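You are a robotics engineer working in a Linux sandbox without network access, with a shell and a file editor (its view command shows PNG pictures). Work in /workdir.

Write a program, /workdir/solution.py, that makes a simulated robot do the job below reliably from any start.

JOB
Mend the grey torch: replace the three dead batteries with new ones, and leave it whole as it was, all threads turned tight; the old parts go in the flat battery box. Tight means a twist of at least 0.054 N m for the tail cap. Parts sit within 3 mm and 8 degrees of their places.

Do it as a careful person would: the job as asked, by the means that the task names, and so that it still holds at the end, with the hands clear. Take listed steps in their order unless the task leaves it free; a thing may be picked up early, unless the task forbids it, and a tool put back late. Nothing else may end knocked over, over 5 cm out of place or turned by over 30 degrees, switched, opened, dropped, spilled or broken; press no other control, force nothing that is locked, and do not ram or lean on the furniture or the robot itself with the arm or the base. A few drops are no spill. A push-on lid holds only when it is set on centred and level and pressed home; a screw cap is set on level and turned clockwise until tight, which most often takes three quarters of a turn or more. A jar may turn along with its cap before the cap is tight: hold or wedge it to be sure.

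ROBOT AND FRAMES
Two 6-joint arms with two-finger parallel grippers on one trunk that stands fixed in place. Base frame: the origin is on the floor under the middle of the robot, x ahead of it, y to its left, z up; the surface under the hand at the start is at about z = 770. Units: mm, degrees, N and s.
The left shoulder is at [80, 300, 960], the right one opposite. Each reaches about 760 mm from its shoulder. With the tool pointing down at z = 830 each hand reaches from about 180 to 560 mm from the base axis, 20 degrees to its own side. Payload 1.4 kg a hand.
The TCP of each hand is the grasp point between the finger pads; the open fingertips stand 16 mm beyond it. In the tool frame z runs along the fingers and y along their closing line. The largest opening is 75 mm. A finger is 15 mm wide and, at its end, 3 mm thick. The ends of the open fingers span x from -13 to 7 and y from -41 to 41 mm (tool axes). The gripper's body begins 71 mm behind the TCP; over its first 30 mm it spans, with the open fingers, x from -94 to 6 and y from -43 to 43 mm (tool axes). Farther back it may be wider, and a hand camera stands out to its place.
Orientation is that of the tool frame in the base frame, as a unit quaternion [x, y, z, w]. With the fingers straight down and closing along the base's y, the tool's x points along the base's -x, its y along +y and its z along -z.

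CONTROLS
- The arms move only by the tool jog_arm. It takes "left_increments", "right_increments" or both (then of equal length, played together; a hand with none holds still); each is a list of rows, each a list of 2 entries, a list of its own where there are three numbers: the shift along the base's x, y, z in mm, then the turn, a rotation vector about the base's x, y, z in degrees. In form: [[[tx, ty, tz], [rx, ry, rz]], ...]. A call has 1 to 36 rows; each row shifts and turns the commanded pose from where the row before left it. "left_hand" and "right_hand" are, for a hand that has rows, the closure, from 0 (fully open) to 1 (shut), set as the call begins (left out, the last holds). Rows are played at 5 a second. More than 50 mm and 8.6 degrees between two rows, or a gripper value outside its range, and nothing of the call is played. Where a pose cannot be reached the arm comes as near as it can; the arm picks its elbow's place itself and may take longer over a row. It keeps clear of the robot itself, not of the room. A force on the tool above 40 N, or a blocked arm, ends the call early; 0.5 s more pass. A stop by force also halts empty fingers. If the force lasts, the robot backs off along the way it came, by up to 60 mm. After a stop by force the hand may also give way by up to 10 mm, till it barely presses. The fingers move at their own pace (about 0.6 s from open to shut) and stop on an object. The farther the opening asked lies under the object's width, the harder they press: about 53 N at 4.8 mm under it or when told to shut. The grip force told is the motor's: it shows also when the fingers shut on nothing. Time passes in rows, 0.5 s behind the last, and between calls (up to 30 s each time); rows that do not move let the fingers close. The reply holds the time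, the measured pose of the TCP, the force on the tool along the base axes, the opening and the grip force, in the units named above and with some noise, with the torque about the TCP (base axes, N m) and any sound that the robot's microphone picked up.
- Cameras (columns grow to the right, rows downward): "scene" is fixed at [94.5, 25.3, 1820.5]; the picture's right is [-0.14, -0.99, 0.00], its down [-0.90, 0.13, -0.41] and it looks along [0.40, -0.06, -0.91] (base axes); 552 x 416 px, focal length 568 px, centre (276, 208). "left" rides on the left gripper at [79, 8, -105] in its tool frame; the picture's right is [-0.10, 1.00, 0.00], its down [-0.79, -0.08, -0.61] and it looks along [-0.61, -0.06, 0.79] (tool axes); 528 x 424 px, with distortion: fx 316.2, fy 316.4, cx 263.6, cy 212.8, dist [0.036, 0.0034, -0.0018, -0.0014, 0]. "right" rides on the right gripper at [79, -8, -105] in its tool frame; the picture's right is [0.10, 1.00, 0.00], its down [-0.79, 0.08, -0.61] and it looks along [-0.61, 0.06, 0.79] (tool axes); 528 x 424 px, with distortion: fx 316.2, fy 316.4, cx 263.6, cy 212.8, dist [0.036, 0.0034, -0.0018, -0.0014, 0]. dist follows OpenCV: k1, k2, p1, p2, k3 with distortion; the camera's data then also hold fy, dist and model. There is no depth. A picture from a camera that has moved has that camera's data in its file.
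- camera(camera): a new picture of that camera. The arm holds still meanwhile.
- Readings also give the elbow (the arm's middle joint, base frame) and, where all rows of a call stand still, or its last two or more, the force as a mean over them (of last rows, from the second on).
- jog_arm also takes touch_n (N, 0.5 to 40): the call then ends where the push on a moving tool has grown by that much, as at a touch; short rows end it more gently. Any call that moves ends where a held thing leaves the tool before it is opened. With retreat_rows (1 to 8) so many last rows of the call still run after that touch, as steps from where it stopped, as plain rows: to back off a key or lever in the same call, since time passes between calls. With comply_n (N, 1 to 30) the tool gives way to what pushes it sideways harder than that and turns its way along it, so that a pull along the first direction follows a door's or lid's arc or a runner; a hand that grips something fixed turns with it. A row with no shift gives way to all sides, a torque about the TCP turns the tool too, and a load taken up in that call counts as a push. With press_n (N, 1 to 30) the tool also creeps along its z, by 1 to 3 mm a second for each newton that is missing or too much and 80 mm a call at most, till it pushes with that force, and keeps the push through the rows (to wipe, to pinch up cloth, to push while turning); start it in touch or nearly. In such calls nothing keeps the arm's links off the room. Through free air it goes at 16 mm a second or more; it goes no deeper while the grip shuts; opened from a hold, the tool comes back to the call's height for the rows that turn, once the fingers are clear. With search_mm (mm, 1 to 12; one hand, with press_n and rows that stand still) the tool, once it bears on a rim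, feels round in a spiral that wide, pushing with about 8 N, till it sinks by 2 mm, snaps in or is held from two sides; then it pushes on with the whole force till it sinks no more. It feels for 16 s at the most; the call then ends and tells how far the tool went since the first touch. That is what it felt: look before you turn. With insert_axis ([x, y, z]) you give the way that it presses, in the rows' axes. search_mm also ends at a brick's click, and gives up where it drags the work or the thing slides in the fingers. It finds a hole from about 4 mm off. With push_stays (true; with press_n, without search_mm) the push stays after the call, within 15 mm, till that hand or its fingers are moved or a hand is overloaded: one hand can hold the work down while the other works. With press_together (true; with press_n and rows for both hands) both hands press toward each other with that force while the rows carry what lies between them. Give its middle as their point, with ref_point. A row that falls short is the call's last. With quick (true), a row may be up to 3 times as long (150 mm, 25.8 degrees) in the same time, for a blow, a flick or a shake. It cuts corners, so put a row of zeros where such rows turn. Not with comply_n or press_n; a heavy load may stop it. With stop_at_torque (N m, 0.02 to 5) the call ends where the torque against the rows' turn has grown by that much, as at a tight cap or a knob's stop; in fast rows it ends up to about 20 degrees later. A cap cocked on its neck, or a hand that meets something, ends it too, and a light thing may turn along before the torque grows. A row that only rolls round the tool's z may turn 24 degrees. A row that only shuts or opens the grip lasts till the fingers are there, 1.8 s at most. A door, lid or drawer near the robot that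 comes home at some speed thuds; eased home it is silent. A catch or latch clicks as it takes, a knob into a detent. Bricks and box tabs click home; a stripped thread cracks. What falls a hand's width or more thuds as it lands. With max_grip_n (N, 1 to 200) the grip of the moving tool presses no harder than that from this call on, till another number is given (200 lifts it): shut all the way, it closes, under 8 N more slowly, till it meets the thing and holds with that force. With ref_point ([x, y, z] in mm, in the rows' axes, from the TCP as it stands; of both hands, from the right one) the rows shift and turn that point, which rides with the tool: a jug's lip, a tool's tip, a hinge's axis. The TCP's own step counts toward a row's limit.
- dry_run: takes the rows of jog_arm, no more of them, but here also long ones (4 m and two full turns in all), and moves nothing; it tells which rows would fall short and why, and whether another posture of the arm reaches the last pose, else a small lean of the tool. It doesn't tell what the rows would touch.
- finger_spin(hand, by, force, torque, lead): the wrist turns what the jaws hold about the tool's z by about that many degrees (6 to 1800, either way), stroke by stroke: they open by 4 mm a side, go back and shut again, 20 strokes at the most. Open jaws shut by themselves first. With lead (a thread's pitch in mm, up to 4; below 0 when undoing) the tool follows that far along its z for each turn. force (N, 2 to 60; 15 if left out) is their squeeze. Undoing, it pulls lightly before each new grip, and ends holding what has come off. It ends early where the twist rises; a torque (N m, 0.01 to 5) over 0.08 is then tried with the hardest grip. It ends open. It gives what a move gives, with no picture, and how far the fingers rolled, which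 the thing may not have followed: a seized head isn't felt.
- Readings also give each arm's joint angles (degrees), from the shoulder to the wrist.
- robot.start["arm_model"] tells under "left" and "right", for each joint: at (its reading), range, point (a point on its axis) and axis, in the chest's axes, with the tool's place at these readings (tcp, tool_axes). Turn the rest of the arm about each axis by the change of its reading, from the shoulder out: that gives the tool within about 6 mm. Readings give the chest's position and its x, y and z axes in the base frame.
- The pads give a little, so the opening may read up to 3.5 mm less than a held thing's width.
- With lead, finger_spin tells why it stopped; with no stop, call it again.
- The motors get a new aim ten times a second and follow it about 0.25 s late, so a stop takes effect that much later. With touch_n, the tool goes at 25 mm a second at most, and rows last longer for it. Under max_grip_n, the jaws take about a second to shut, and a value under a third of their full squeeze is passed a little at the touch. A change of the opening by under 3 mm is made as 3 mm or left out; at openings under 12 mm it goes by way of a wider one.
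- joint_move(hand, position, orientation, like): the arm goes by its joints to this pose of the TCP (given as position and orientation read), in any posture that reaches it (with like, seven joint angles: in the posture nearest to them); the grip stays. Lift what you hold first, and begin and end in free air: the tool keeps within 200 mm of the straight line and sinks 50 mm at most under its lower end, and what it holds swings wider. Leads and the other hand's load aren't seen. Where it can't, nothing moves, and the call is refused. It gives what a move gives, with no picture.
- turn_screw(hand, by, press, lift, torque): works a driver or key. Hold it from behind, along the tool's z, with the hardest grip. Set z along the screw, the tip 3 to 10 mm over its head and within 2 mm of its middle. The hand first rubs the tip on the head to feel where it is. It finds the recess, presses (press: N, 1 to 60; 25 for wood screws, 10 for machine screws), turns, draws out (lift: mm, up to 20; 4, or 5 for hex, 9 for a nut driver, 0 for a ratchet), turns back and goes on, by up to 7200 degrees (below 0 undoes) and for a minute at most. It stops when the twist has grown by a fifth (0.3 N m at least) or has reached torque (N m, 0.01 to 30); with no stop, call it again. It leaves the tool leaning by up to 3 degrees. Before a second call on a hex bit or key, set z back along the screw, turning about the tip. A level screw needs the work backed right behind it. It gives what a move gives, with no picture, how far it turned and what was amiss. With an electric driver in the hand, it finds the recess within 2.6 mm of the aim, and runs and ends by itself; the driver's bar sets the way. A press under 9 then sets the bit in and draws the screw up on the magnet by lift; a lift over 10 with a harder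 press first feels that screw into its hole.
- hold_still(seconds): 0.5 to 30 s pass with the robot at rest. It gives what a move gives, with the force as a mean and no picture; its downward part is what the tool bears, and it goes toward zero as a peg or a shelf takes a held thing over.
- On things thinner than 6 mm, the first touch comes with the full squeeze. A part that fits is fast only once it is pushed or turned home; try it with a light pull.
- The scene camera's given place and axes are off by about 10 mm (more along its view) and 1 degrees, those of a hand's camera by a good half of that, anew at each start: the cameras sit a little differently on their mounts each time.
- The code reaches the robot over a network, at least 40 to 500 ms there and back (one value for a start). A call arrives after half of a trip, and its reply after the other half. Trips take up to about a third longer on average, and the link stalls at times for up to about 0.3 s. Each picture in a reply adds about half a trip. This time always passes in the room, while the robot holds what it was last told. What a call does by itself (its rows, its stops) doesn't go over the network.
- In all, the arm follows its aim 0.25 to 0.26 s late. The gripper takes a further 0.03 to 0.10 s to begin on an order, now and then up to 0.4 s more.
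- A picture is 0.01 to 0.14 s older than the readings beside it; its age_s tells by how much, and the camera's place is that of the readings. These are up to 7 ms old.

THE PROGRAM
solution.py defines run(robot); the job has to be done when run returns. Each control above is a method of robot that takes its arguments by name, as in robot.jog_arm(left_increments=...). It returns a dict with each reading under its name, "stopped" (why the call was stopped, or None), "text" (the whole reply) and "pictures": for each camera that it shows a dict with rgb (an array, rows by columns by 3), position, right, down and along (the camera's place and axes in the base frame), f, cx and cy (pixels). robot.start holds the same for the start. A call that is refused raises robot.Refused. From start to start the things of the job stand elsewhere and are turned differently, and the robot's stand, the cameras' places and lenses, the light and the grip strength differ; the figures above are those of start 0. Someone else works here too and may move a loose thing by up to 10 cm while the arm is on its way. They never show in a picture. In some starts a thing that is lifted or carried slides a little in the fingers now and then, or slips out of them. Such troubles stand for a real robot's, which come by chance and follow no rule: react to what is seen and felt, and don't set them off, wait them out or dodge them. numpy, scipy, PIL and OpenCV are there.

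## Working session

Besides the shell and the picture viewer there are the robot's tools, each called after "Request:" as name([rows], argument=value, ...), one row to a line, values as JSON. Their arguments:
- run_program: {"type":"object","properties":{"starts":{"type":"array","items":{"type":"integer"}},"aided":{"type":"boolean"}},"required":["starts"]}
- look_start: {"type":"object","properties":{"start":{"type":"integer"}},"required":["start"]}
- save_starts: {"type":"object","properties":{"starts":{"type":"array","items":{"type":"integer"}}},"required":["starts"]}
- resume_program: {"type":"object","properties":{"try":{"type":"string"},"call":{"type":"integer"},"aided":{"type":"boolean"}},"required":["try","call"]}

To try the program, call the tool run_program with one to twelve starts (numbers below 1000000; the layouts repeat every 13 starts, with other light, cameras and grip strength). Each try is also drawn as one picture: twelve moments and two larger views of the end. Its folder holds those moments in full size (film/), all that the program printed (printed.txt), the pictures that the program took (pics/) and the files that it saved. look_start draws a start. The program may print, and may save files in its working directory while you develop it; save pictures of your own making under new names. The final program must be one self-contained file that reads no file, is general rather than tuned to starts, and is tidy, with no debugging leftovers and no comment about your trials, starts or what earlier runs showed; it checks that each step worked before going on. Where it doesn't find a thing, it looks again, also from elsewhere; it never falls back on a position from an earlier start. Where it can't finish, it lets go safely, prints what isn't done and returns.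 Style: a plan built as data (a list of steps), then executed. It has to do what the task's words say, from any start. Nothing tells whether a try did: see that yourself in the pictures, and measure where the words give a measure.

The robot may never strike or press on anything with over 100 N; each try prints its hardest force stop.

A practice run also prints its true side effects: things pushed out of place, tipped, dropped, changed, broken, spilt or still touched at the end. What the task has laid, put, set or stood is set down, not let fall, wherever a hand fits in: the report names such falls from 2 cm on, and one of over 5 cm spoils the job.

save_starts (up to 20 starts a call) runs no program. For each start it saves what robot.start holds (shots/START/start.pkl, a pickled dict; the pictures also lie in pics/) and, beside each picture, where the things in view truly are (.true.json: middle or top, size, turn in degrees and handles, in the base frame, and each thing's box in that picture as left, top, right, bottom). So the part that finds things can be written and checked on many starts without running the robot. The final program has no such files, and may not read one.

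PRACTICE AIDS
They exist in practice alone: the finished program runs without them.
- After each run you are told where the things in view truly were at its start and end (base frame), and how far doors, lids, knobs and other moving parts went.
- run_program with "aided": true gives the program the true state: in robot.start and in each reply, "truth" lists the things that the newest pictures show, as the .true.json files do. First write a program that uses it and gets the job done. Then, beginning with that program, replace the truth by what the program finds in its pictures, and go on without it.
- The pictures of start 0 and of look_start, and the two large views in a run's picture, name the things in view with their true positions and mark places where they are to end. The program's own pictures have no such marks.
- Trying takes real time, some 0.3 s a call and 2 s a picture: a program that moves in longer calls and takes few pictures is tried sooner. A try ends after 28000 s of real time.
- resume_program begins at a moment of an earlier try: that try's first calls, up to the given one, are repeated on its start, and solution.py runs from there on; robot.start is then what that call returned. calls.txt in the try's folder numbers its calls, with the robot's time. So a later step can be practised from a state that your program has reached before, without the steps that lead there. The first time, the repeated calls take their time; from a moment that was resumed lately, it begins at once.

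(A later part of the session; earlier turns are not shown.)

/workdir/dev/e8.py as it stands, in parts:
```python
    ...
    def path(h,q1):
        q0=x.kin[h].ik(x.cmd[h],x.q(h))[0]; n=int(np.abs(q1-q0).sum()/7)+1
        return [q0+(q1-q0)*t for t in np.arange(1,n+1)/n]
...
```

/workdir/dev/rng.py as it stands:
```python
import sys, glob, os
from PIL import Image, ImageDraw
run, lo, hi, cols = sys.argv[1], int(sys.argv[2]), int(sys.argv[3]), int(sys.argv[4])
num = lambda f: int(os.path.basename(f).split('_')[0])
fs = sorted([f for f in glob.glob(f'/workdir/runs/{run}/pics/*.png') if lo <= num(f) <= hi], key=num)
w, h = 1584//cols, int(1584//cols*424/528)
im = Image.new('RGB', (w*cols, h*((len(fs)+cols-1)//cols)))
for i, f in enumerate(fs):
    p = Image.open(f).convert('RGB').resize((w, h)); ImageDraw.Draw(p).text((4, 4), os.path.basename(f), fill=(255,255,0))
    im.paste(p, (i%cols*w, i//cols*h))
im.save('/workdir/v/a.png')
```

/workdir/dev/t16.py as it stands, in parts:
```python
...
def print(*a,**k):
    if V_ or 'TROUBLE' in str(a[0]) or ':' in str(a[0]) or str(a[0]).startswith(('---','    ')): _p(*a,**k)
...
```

Request:
save_starts(starts=[131,138])

```text
shots/131: start.pkl, pics/000_scene.true.json, pics/000_right.true.json, pics/000_left.true.json
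shots/138: start.pkl, pics/000_scene.true.json, pics/000_right.true.json, pics/000_left.true.json
```

```bash
cd /workdir; sed -n 420,651p src/70_job.py; cat src/62_motion.py
```

```text
    # -- putting the torch together

    def insert_carrier(self):
        """Work the carrier's front end into the torch, and let it slide down from there. It is
        tilted toward one finger, as it would swivel between them the other way."""
        def sideways(share):
            return facing(carrier.grip) @ twirl(np.where(share < 0.5, -90, 90))

        def mouth(where, swivel, share):
            return aim(back(where, -MOUTH), carrier.grip, swivel) @ sideways(share)

        def poses(where, swivel, share):
            rim = sideways(share) @ FRONT_RIM
            return [dipped(mouth(where, swivel, share), place, dip) @ inv(rim)
                    for place, dip in (([8, 0, 12], 18), ([8, 0, -2], 18), ([12, 0, -25], 0))]

        left, torch, carrier = self.left, self.torch, self.carrier
        self.hold(left, carrier, BY_WAIST, off_slot)
        self.hold(self.right, torch, BY_BARREL)
        self.check_grip(left)
        swivel, share = self.meet(torch, poses, "put in the carrier", slope=(42, 65))
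        self.close_in(left, torch, lambda: poses(torch.at, swivel, share)[0], 2, (40, 0))
        self.measure_both(-CARRIER_END * EZ, MOUTH * EZ)
        site, edge = inv(torch.at) @ mouth(torch.at, swivel, share), sideways(share) @ FRONT_RIM
        self.touch_down(site, edge, 8, 18)
        for stages in ENTERING, ENTERING[3:]:
            self.feel_in(site, edge, stages)
            self.relax()
            place = self.place_in(site, edge)
            print("  sunk", TAP.n, place.round(1)), self.right.look(), TAP.rel("battery carrier")  #D
            astray = norm(place[:2] - [12, 0]) > 7
            if astray or place[2] < -14:
                break
        if astray or place[2] > -14:
            self.withdraw(site, edge)
            self.put_down(left)
            raise Trouble("the carrier does not go into the torch")
        self.note_stowed(carrier)
        torch.spills = True
        left.jaws(BY_WAIST.opening)
        left.back_off(45)

    def put_carrier_back(self):
        """Insert the carrier, and see that its tail end shows in the torch's mouth."""
        def contact(arm, reach):
            view = arm.look()
            self.measure(torch, view, needed=False)
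            print("  contact", TAP.n, wide_contact(back(torch.at, -MOUTH - 3), view, reach)), TAP.rel("battery carrier")  #D
            return wide_contact(back(torch.at, -MOUTH - 3), view, reach)

        def poses(where, swivel, _):
            return [back(aim(where, ON_CAP, swivel), 30)]

        torch, carrier = self.torch, self.carrier
        if carrier in self.things:
            self.insert_carrier()
        self.hold(self.right, torch, BY_BARREL)
        if contact(self.right, 4) > 0.12:
            return
        choice = self.meet(torch, poses, "look into the torch", slope=(35, 65))
        self.travel(self.left, poses(torch.at, *choice)[0])
        if contact(self.left, 12) > 0.12:
            return
        with suppress(Lost):
            self.find(carrier)
            self.things.append(carrier)
            torch.spills = False
            raise Trouble("the carrier has fallen beside the torch")
        self.take_out_carrier()
        carrier.grip = carrier.sighted = carrier.grip @ END_OVER_END
        self.put_down(self.left)
        raise Trouble("the carrier was in the torch the wrong way round")

    def start_thread(self):
        """Dip the cap's lip into the mouth, slide it up to the wall, level the cap and turn it,
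        all under a push against the carrier's spring."""
        def mouth():
            return frame(carry(torch.at, MOUTH * EZ), torch.at[:3, 2], hand_pose(STROKE / 2)[:3, 0])

        left, torch, cap = self.left, self.torch, self.cap
        self.hold(self.right, torch, BY_BARREL)
        self.hold(left, cap, BY_CAP)
        hand_pose = self.present_tail()
        self.check_grip(left)
        lip = frame(cap.grip[:3, 3], cap.grip[:3, 2], EX) @ pose(SPIGOT)
        self.close_in(left, torch, lambda: dipped(mouth(), [9, 0, 10], 16) @ inv(lip), 2, (30, 0))
        self.measure_both(SPIGOT * EZ, MOUTH * EZ)
        site = inv(torch.at) @ mouth()
        self.touch_down(site, lip, 9, 16)
        self.feel_in(site, lip, CAPPING)
        self.right.look(), TAP.rel("tail cap")  #D
        for _ in range(4):
            print("  lip", TAP.n, self.place_in(site, cap.grip @ pose(SPIGOT * EZ)).round(1))  #D
            if norm(self.place_in(site, cap.grip @ pose(SPIGOT * EZ))) > 10:
                self.withdraw(site, lip)
                raise Trouble("the tail cap has slid off the torch's mouth")
            turns = twirl(np.linspace(0, -STROKE / 4, 8)[1:])
            self.lean_along(left.solve(left.at @ cap.grip @ turns @ inv(cap.grip)),
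                            -6 * torch.at[:3, 2], cap.grip[:3, 3])
        self.right.look(), TAP.rel("tail cap")  #D
        if self.comes_free((0, 5, 9)):
            raise Trouble("the thread of the tail cap does not catch")
        self.note_stowed(cap)
        torch.shape, torch.spills = TORCH_SHAPE, False
        self.let_go(left)

    def turn_tight(self):
        """Do the cap up till both wrists feel its twist rise. Returns how far it has turned."""
        left, right, twists = self.left, self.right, []
        for path in self.strokes(-1):
            for part in np.split(path, 8):
                left.follow(part, 2)
                twists.append((right.moment - left.moment) @ left.at[:3, 2] / 2)
                if twists[-1] > min(np.median(twists), 0.15) + TIGHT:
                    print("  twists", np.array(twists))  #D
                    print(f"The tail cap stops at a twist of {twists[-1]:.2f} N m.")
                    self.let_go(left)
                    return len(twists) * STROKE / 8

    def screw_cap(self):
        just_set_on = self.cap in self.things
        if just_set_on:
            self.start_thread()
        if self.turn_tight() < STROKE and just_set_on:
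            self.unscrew_cap()
            raise Trouble("the tail cap sat askew")

    def take_tail(self):
        """Have the left hand hold the torch in the way in which it lifted it."""
        def as_before(where, tool):
            return angle((inv(tool) @ where)[:, :3, 2], self.torch_grip[:3, 2]) / 4

        self.torch.taker, self.torch.usual = self.left, BY_TAIL
        self.hold(self.left, self.torch, BY_TAIL, as_before)
        self.check_grip(self.left)

    def hold_torch_aside(self):
        """Let the torch hang from the left hand, so that its weight does not swivel it."""
        def tool(x, y, z, swivel):
            return aim(placed(x, y, z, 0, 90), self.torch.grip, swivel)

        def lay_out(x, y, z, swivel):
            goal = tool(x, y, z, swivel)
            return self.room.peril(goal[:, :3, 3]) + (400 - y) / 50, [{self.left: goal}]

        self.take_tail()
        choice = self.choose([(220, 440), (200, 400), (870, 920), (-180, 180)], lay_out, None, None,
                             "hold the torch aside")
        self.travel(self.left, tool(*choice))

    def stand_torch(self):
        self.take_tail()
        self.put_down(self.left, lambda where: norm(where[:, :2, 3] - self.torch_place[:2, 3]) / 3)

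    # -- clearing away

    def find_box(self):
        places = [] if self.room.box is None else [self.room.box[:2, 3]]
        for place in places + [(520, -150), (540, -330)]:
            if self.room.find_box(self.scan(self.right, place)):
                return
        raise Trouble("the flat battery box is not in sight")

    def box_cell(self, cell, berth):
        """Lay a dead cell in the box, as low down as the fingers fit in."""
        def tool(aside, height, dip, swivel):
            grip = cell.grip if cell.grip[0, 2] > 0 else cell.grip @ END_OVER_END
            lying = placed(*berth[:2], height, berth[2], dip) @ pose(np.multiply.outer(aside, EX))
            return self.room.box @ aim(lying, grip, swivel)

        def lay_out(aside, height, dip, swivel):
            goal = tool(aside, height, dip, swivel)
            balls = np.vstack([finger_balls(10), place_balls(cell.grip, cell.shape.balls)])
            to_heap, to_walls = room_in_box(place_balls(inv(self.room.box) @ goal, balls))
            drop = height - HEAP[0][2, 3]
            cramped = np.maximum(12 - to_heap, 0) ** 2 / 9 + np.maximum(3 - to_walls, 0) ** 2 / 2.25
            margin = np.minimum(*(right.margin(right.inverse(raised(goal, up))) for up in (0, 45)))
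            return (cramped + (drop / 20) ** 4 + shortfall(drop - 0.37 * np.abs(dip), 2, 4)
                    + shortfall(margin, 7, 14)), [{right: raised(goal, 45)}]

        right = self.right
        self.hold(right, cell, cell.usual)
        self.check_grip(right)
        choice = self.choose([(-5, 5), (-30, 0), (-35, 35), (-50, 50)], lay_out, None, None,
                             "reach into the box")
        print("  room", np.round(room_in_box(place_balls(inv(self.room.box) @ tool(*choice), np.vstack([finger_balls(10), place_balls(cell.grip, cell.shape.balls)]))), 1))  #D
        self.make_way(self.left, raised(tool(*choice), 45))
        self.travel(right, raised(tool(*choice), 45))
        for rise, within in (32, 3), (20, 1.2):
            view = right.look()
            self.measure(cell, view, needed=False)
            where, strength = fit_shape(BOX_SHAPE, self.room.box, [4, 4, 1, 0.3, 0.3, 2], [view])
            print("  box", TAP.n, gap(where, self.room.box).round(1), strength)  #D
            if strength < FOUND:
                self.find_box()
                raise Trouble("the flat battery box was not where it should be")
            self.room.box = where
            right.settle(raised(tool(*choice), (right.at - tool(*choice))[2, 3]), within)
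            right.go(raised(tool(*choice), rise), pace=3)
        way_out = right.solve(raised(tool(*choice), np.arange(5, 46, 5)))
        self.note_stowed(cell)
        for rise in 12, 6, 0:
            right.go_on(raised(tool(*choice), rise))
        right.look()  #D
        right.jaws(12.7)
        right.follow(way_out, 2)
        self.check_boxed(cell, berth)
        TAP.tr("dead battery", "flat battery box")  #D

    def check_boxed(self, cell, berth):
        """See that a cell lies in the box or, if its place there is hidden, not beside it."""
        def shows(view):
            view.loads.append((BOX_SHAPE, box))
            guesses = [box @ placed(*berth[:2], HEAP[0][2, 3], berth[2] + off, 0)
                       for off in (0, -15, 15)]
            print("  boxed", TAP.n, [round(float(self.fit_resting(cell, guess, [view], 5)[1]), 2) for guess in guesses])  #D
            return any(self.fit_resting(cell, guess, [view], 5)[1] > FOUND for guess in guesses)

        box = self.room.box
        if not shows(self.right.look()):
            views = self.scan(self.right, box[:3, 3])
            if (not any(map(shows, views)) and self.spot(cell, views)
                    and norm((cell.at - box)[:2, 3]) < 110):
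                self.things.append(cell)
                raise Trouble("a dead cell has fallen beside the box")

    def clear_hands(self):
        for arm in self.arms:
            self.put_down(arm)
            self.travel(arm, arm.forward(HOME))
            arm.jaws(75)

    # -- keeping clear

    def clearance(self, postures, width=None, touched=None):
        """The room left around arms in the given postures, many at once. With touched, a list
        of things that are worked on, the fingers may meet those, the table and each other."""
        balls = [arm.balls(q, arm.width if width is None or arm.load else width, arm.load)
                 for arm, q in postures.items()]
        resting = [place_balls(thing.at, thing.shape.balls) for thing in self.things
                   if thing.holder is None and thing not in (touched or [])]
        gaps, recoil = [], 10 * (touched is not None and len(balls) == 2)
        for (body, tips), q in zip(balls, postures.values()):
            for part in (body, tips) if np.ndim(q) > 1 else ():
                gaps.append((self.room.distance(part[..., :3]) - part[..., 3]).min(-1))
                gaps += [ball_gap(part, np.vstack(resting)) - recoil] if resting else []
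                if part is body or touched is None:
                    gaps.append((part[..., 2] - part[..., 3]).min(-1) - self.room.top)
        if len(balls) == 2:
            pairs = list(itertools.product(*balls))
            gaps += [ball_gap(*pair) for pair in (pairs if touched is None else pairs[:3])]
            gaps.append(ball_gap(*(body[..., :7, :] for body, _ in balls)) - FOREARMS_APART)
        return np.min(gaps, 0)

    def choose(self, ranges, lay_out, width, touched, what):
        """The values within ranges that suit best.

        lay_out(*values) gives, for many values at once, a cost and a list of moments, each
        a dict of tool poses by arm. All moments have to be in reach and clear."""
        def rate(values):
            cost, moments = lay_out(*values.T)
            moments = [{arm: arm.inverse(tool) for arm, tool in each.items()} for each in moments]
            margin = np.min([np.minimum(arm.margin(q), WRIST_SWING - np.abs(q[:, 4] - 90))
                             for each in moments for arm, q in each.items()], 0)
            way = sum(norm(q - arm.q) for arm, q in moments[0].items())
            cost = cost + shortfall(margin, 3, 14) + way / 300
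            total = np.full(len(values), np.inf)
            for batch in np.array_split(np.argsort(cost), len(values) // 100):
                if cost[batch[0]] < np.sort(total)[9]:
                    room = np.min([self.clearance({arm: q[batch] for arm, q in each.items()},
                                                  width, touched) for each in moments], 0)
                    total[batch] = cost[batch] + shortfall(room + self.squeeze, 1, 16)
            return total

        (low, high), random = np.array(ranges, float).T, self.random
        values = random.uniform(low, high, (min(200 * 3 ** len(ranges), 12000), len(ranges)))
        for scatter in (0.08, 0.05, 0.025, 0.012, 0):
            total = rate(values)
            best = values[np.argsort(total)[:10]]
            nearby = best + scatter * (high - low) * random.normal(size=(40,) + best.shape)
            values = np.clip(np.vstack([best, *nearby]), low, high)
        print("  choose", what, best[0], round(total.min(), 2))  #D
        globals()["WHY"] = lambda v=best[0]: explain(self, lay_out, v, width, touched)  #D
        if total.min() >= UNFIT:
            WHY()  #D
            raise OutOfReach(f"there is no room or reach to {what}")
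        return best[0]

    def travel(self, arm, goal):
        """Go to a pose through free air, by way of other postures where need be."""
        def route(*stops):
            stops = [start, *stops, end]
            return np.array([q for a, b in zip(stops, stops[1:]) for q in [a] + arm.swing(b, a)])

        def mouth_up(path):
            tools = arm.forward(path)
            axes = (tools @ arm.load.grip)[:, :3, 2]
            lifts = np.maximum(angle(axes, EZ) - 86, 0)[:, None] * unit(np.cross(axes, EZ))
            return arm.inverse(pose(tools[:, :3, 3], turn(lifts) @ tools[:, :3, :3]))

        def keeps(values, ample, way):
            """Whether values are ample, or grow along the way from either end."""
            needed = np.minimum(values[0] + way, values[-1] + way[-1] - way)
            return (values + 2 > np.minimum(needed, ample)).all()

        def is_free(path, ample):
            path = np.linspace(path[:-1], path[1:], 3, axis=1).reshape(-1, 6)
            way = np.r_[0, np.cumsum(norm(np.diff(path, axis=0)))]
            return (np.diff(way).max() < 15 and keeps(arm.margin(path), 3, 0.05 * way)
                    and keeps(self.clearance({arm: path}), ample, 0.7 * way)
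                    and keeps(self.clearance({arm: path, arm.other: arm.other.true_q}),
                              min(ample, 22), 0.7 * way))

        start, end, random = arm.true_q, arm.solve(goal), self.random
        escapes = [[arm.inverse(moved(back(tool, away), [0, arm.sign * aside, rise]))
                    for away, aside, rise in grid([0, 40], [0, 50], [0, 40, 90])]
                   for tool in (arm.at, goal)]
        paths = [route()] + [route(*stops) for stops in itertools.product(*escapes)]
        direct = sorted(paths, key=len)
        for scatter in np.linspace(8, 30, 500):
            middle = random.normal(random.dirichlet([1, 1, 1]) @ [start, end, HOME], scatter)
            paths.append(route(random.choice(escapes[0]), middle, random.choice(escapes[1])))
        for hanging in random.normal(HOME[:5], [20, 10, 10, 10, 10], (100, 5)):
            paths.append(route(random.choice(escapes[0]), np.r_[hanging, start[5]],
                               np.r_[hanging, end[5]], random.choice(escapes[1])))
        paths.sort(key=len)
        spills = arm.load is not None and arm.load.spills
        free = (path for ample, some in ((32, direct), (22, paths), (6, paths))
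                for path in (map(mouth_up, some) if spills else some) if is_free(path, ample))
        path = next(free, None)
        if path is None:
            print("    way", start.round(), end.round(), self.clearance({arm: route(), arm.other: arm.other.true_q}).round())  #D
            raise Trouble(f"the {arm.side} hand finds no free way")
        arm.follow(path[1:], 3)

    def make_way(self, arm, *goals):
        """Take an arm out of the way of the other one, which is to take the given poses."""
        def gaps(q):
            mine = np.concatenate(arm.balls(q, arm.width, arm.load), -2)
            return np.array([ball_gap(balls, busy.reshape(-1, 4)) for balls in mine])

        busy = np.hstack(arm.other.balls(arm.other.inverse(np.array(goals)), 50, arm.other.load))
        if gaps(arm.true_q[None]) > 45:
            return
        if arm.load is None:
            return self.travel(arm, arm.forward(HOME if gaps(HOME[None]) > 35 else OUTWARD))

        def aside(x, y, z, yaw):
            return pose(np.stack([x, y, z], -1), turn(np.multiply.outer(yaw, EZ)) @ arm.at[:3, :3])

        def lay_out(*values):
            tool = aside(*values)
            q = arm.inverse(tool)
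            return (shortfall(gaps(q), 45, 60) + shortfall(self.clearance({arm: q}), 0, 50)
                    + self.room.peril(tool[:, :3, 3])
                    + norm(tool[:, :3, 3] - arm.at[:3, 3]) / 200), [{arm: tool}]

        self.travel(arm, aside(*self.choose([(200, 480), (-350, 350), (850, 980), (-60, 60)],
                                            lay_out, None, None, "make way")))

    def tilt_together(self, about, degrees):
        """Turn both hands as one, so that the z axis of the pose about rises, and back again.
        Toward the end the left hand draws away along that axis, to make up for its lag."""
        left, right = self.arms
        middle, start, beside = pose(about[:3, 3]), right.at, left.at
        for share, away in (0.15, 0), (0.45, 0), (0.75, 0), (1, 0), (0.7, 0), (0.35, 2), (0, 9):
            relative = inv(start) @ moved(beside, away * about[:3, 2])
            tilt = spin(share * degrees * unit(np.cross(about[:3, 2], EZ)))
            goal = middle @ tilt @ inv(middle) @ start
            path = right.line([goal], 4)
            left.play(left.leading(left.solve(right.forward(path) @ relative)), 2,
                      right.leading(path))
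            print("  tilt", TAP.n, gap(inv(right.at) @ left.at, relative))  #D
            right.bias = right.bias + 0.7 * (path[-1] - right.true_q)      # its load drags it down
            left.settle(right.at @ relative, 2.5)

    def press(self, force, point, rows=3):
        """Have the left hand push on what the right one holds, and that one push back."""
        left, right = (np.linspace(arm.command, arm.q + arm.bias
                                   + arm.strain(arm.true_q, arm.sign * force, point), rows + 1)[1:]
                       for arm in self.arms)
        self.left.play(left, 2, right)

    def relax(self):
        self.press(np.zeros(3), np.zeros(3), 1)
```

```bash
cd /workdir; ls runs/061_start131/pics | tail -62 | grep png | tr '\n' ' '; echo; ls runs/061_start138/pics | grep png | tail -16 | tr '\n' ' '; ls runs/061_start131/pics/*.png | wc -l; cat dev/t110.py; python3 - <<'E'
import glob,os
n=sorted(int(os.path.basename(f).split('_')[0]) for f in glob.glob('/workdir/runs/061_start131/pics/*.png'))
print(n)
E
```

```text
514_left.png 521_left.png 523_left.png 525_left.png 527_left.png 529_left.png 531_left.png 533_left.png 535_left.png 538_left.png 541_right.png 543_right.png 545_right.png 547_left.png 549_left.png 551_left.png 558_left.png 560_left.png 562_left.png 565_left.png 567_left.png 569_left.png 571_left.png 573_left.png 575_left.png 578_right.png 580_right.png 582_right.png 584_left.png 586_left.png 588_left.png 
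883_left.png 891_left.png 895_left.png 898_left.png 902_left.png 912_left.png 920_left.png 923_left.png 930_left.png 935_left.png 947_left.png 956_left.png 958_left.png 967_left.png 981_left.png 994_left.png 161
import sys, json, pickle, glob, os, numpy as np
sys.path.insert(0,'/workdir')
import importlib.util
spec=importlib.util.spec_from_file_location('S','/workdir/final_053.py'); S=importlib.util.module_from_spec(spec); spec.loader.exec_module(S)
np.set_printoptions(precision=1,suppress=True,linewidth=200)
run,lo,hi=sys.argv[1],int(sys.argv[2]),int(sys.argv[3])
n=int(run.split('start')[1])
p=f'/workdir/shots/{n}/start.pkl'
st=pickle.load(open(p if os.path.exists(p) else '/workdir/shots/0/start.pkl','rb'))
arms={s:S.Arm(None,st,s) for s in ('left','right')}
print('limits',arms['left'].limits)
num=lambda f:int(os.path.basename(f).split('_')[0])
for f in sorted(glob.glob(f'/workdir/runs/{run}/pics/*.json'),key=num):
    if not lo<=num(f)<=hi or 'true' in f: continue
    side=os.path.basename(f).split('_')[1].split('.')[0]
    if side=='scene': continue
    a=arms[side]; tool=S.camera_pose(json.load(open(f)))@S.inv(a.read_mount); q=a.inverse(tool)
    print(num(f),side,'tcp',tool[:3,3],'tip',S.carry(tool,[0,0,16.]),'z',(tool[:3,2]*100).round(),'y',(tool[:3,1]*100).round(),'q',q,'margin',round(float(a.margin(q)),1))
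[0, 0, 0, 5, 7, 11, 14, 16, 19, 21, 24, 26, 29, 31, 34, 36, 39, 42, 45, 51, 53, 57, 60, 62, 65, 67, 70, 72, 74, 77, 79, 81, 84, 86, 89, 93, 95, 98, 100, 102, 106, 110, 112, 114, 123, 126, 129, 131, 150, 153, 155, 170, 183, 195, 209, 221, 230, 237, 240, 242, 244, 263, 269, 272, 284, 288, 292, 294, 296, 303, 307, 311, 314, 319, 333, 340, 343, 347, 350, 356, 363, 366, 368, 371, 391, 398, 408, 410, 412, 414, 416, 418, 420, 423, 425, 428, 430, 432, 434, 436, 438, 446, 448, 450, 452, 454, 456, 458, 460, 462, 466, 468, 470, 472, 474, 476, 483, 485, 487, 490, 492, 494, 496, 498, 500, 503, 505, 507, 509, 512, 514, 521, 523, 525, 527, 529, 531, 533, 535, 538, 541, 543, 545, 547, 549, 551, 558, 560, 562, 565, 567, 569, 571, 573, 575, 578, 580, 582, 584, 586, 588]
```

```bash
cd /workdir; python3 dev/rng.py 061_start131 340 476 6; cp v/a.png v/b.png; python3 dev/rng.py 061_start131 483 588 6; cp v/a.png v/c.png; python3 - <<'E'
import glob,os
n=sorted(int(os.path.basename(f).split('_')[0]) for f in glob.glob('/workdir/runs/061_start138/pics/*.png'))
print(n[-30:])
E
python3 dev/rng.py 061_start138 1230 1500 5
```

```text
[920, 923, 930, 935, 947, 956, 958, 967, 981, 994, 1002, 1005, 1010, 1025, 1038, 1046, 1049, 1057, 1071, 1086, 1094, 1097, 1102, 1116, 1126, 1134, 1136, 1145, 1160, 1172]Traceback (most recent call last):
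    fh = fp.fileno()
         ^^^^^^^^^
AttributeError: '_idat' object has no attribute 'fileno'

During handling of the above exception, another exception occurred:

Traceback (most recent call last):
  File "/workdir/dev/rng.py", line 11, in <module>
    im.save('/workdir/v/a.png')
    ~~~~~~~^^^^^^^^^^^^^^^^^^^^
ValueError: cannot write empty image
```

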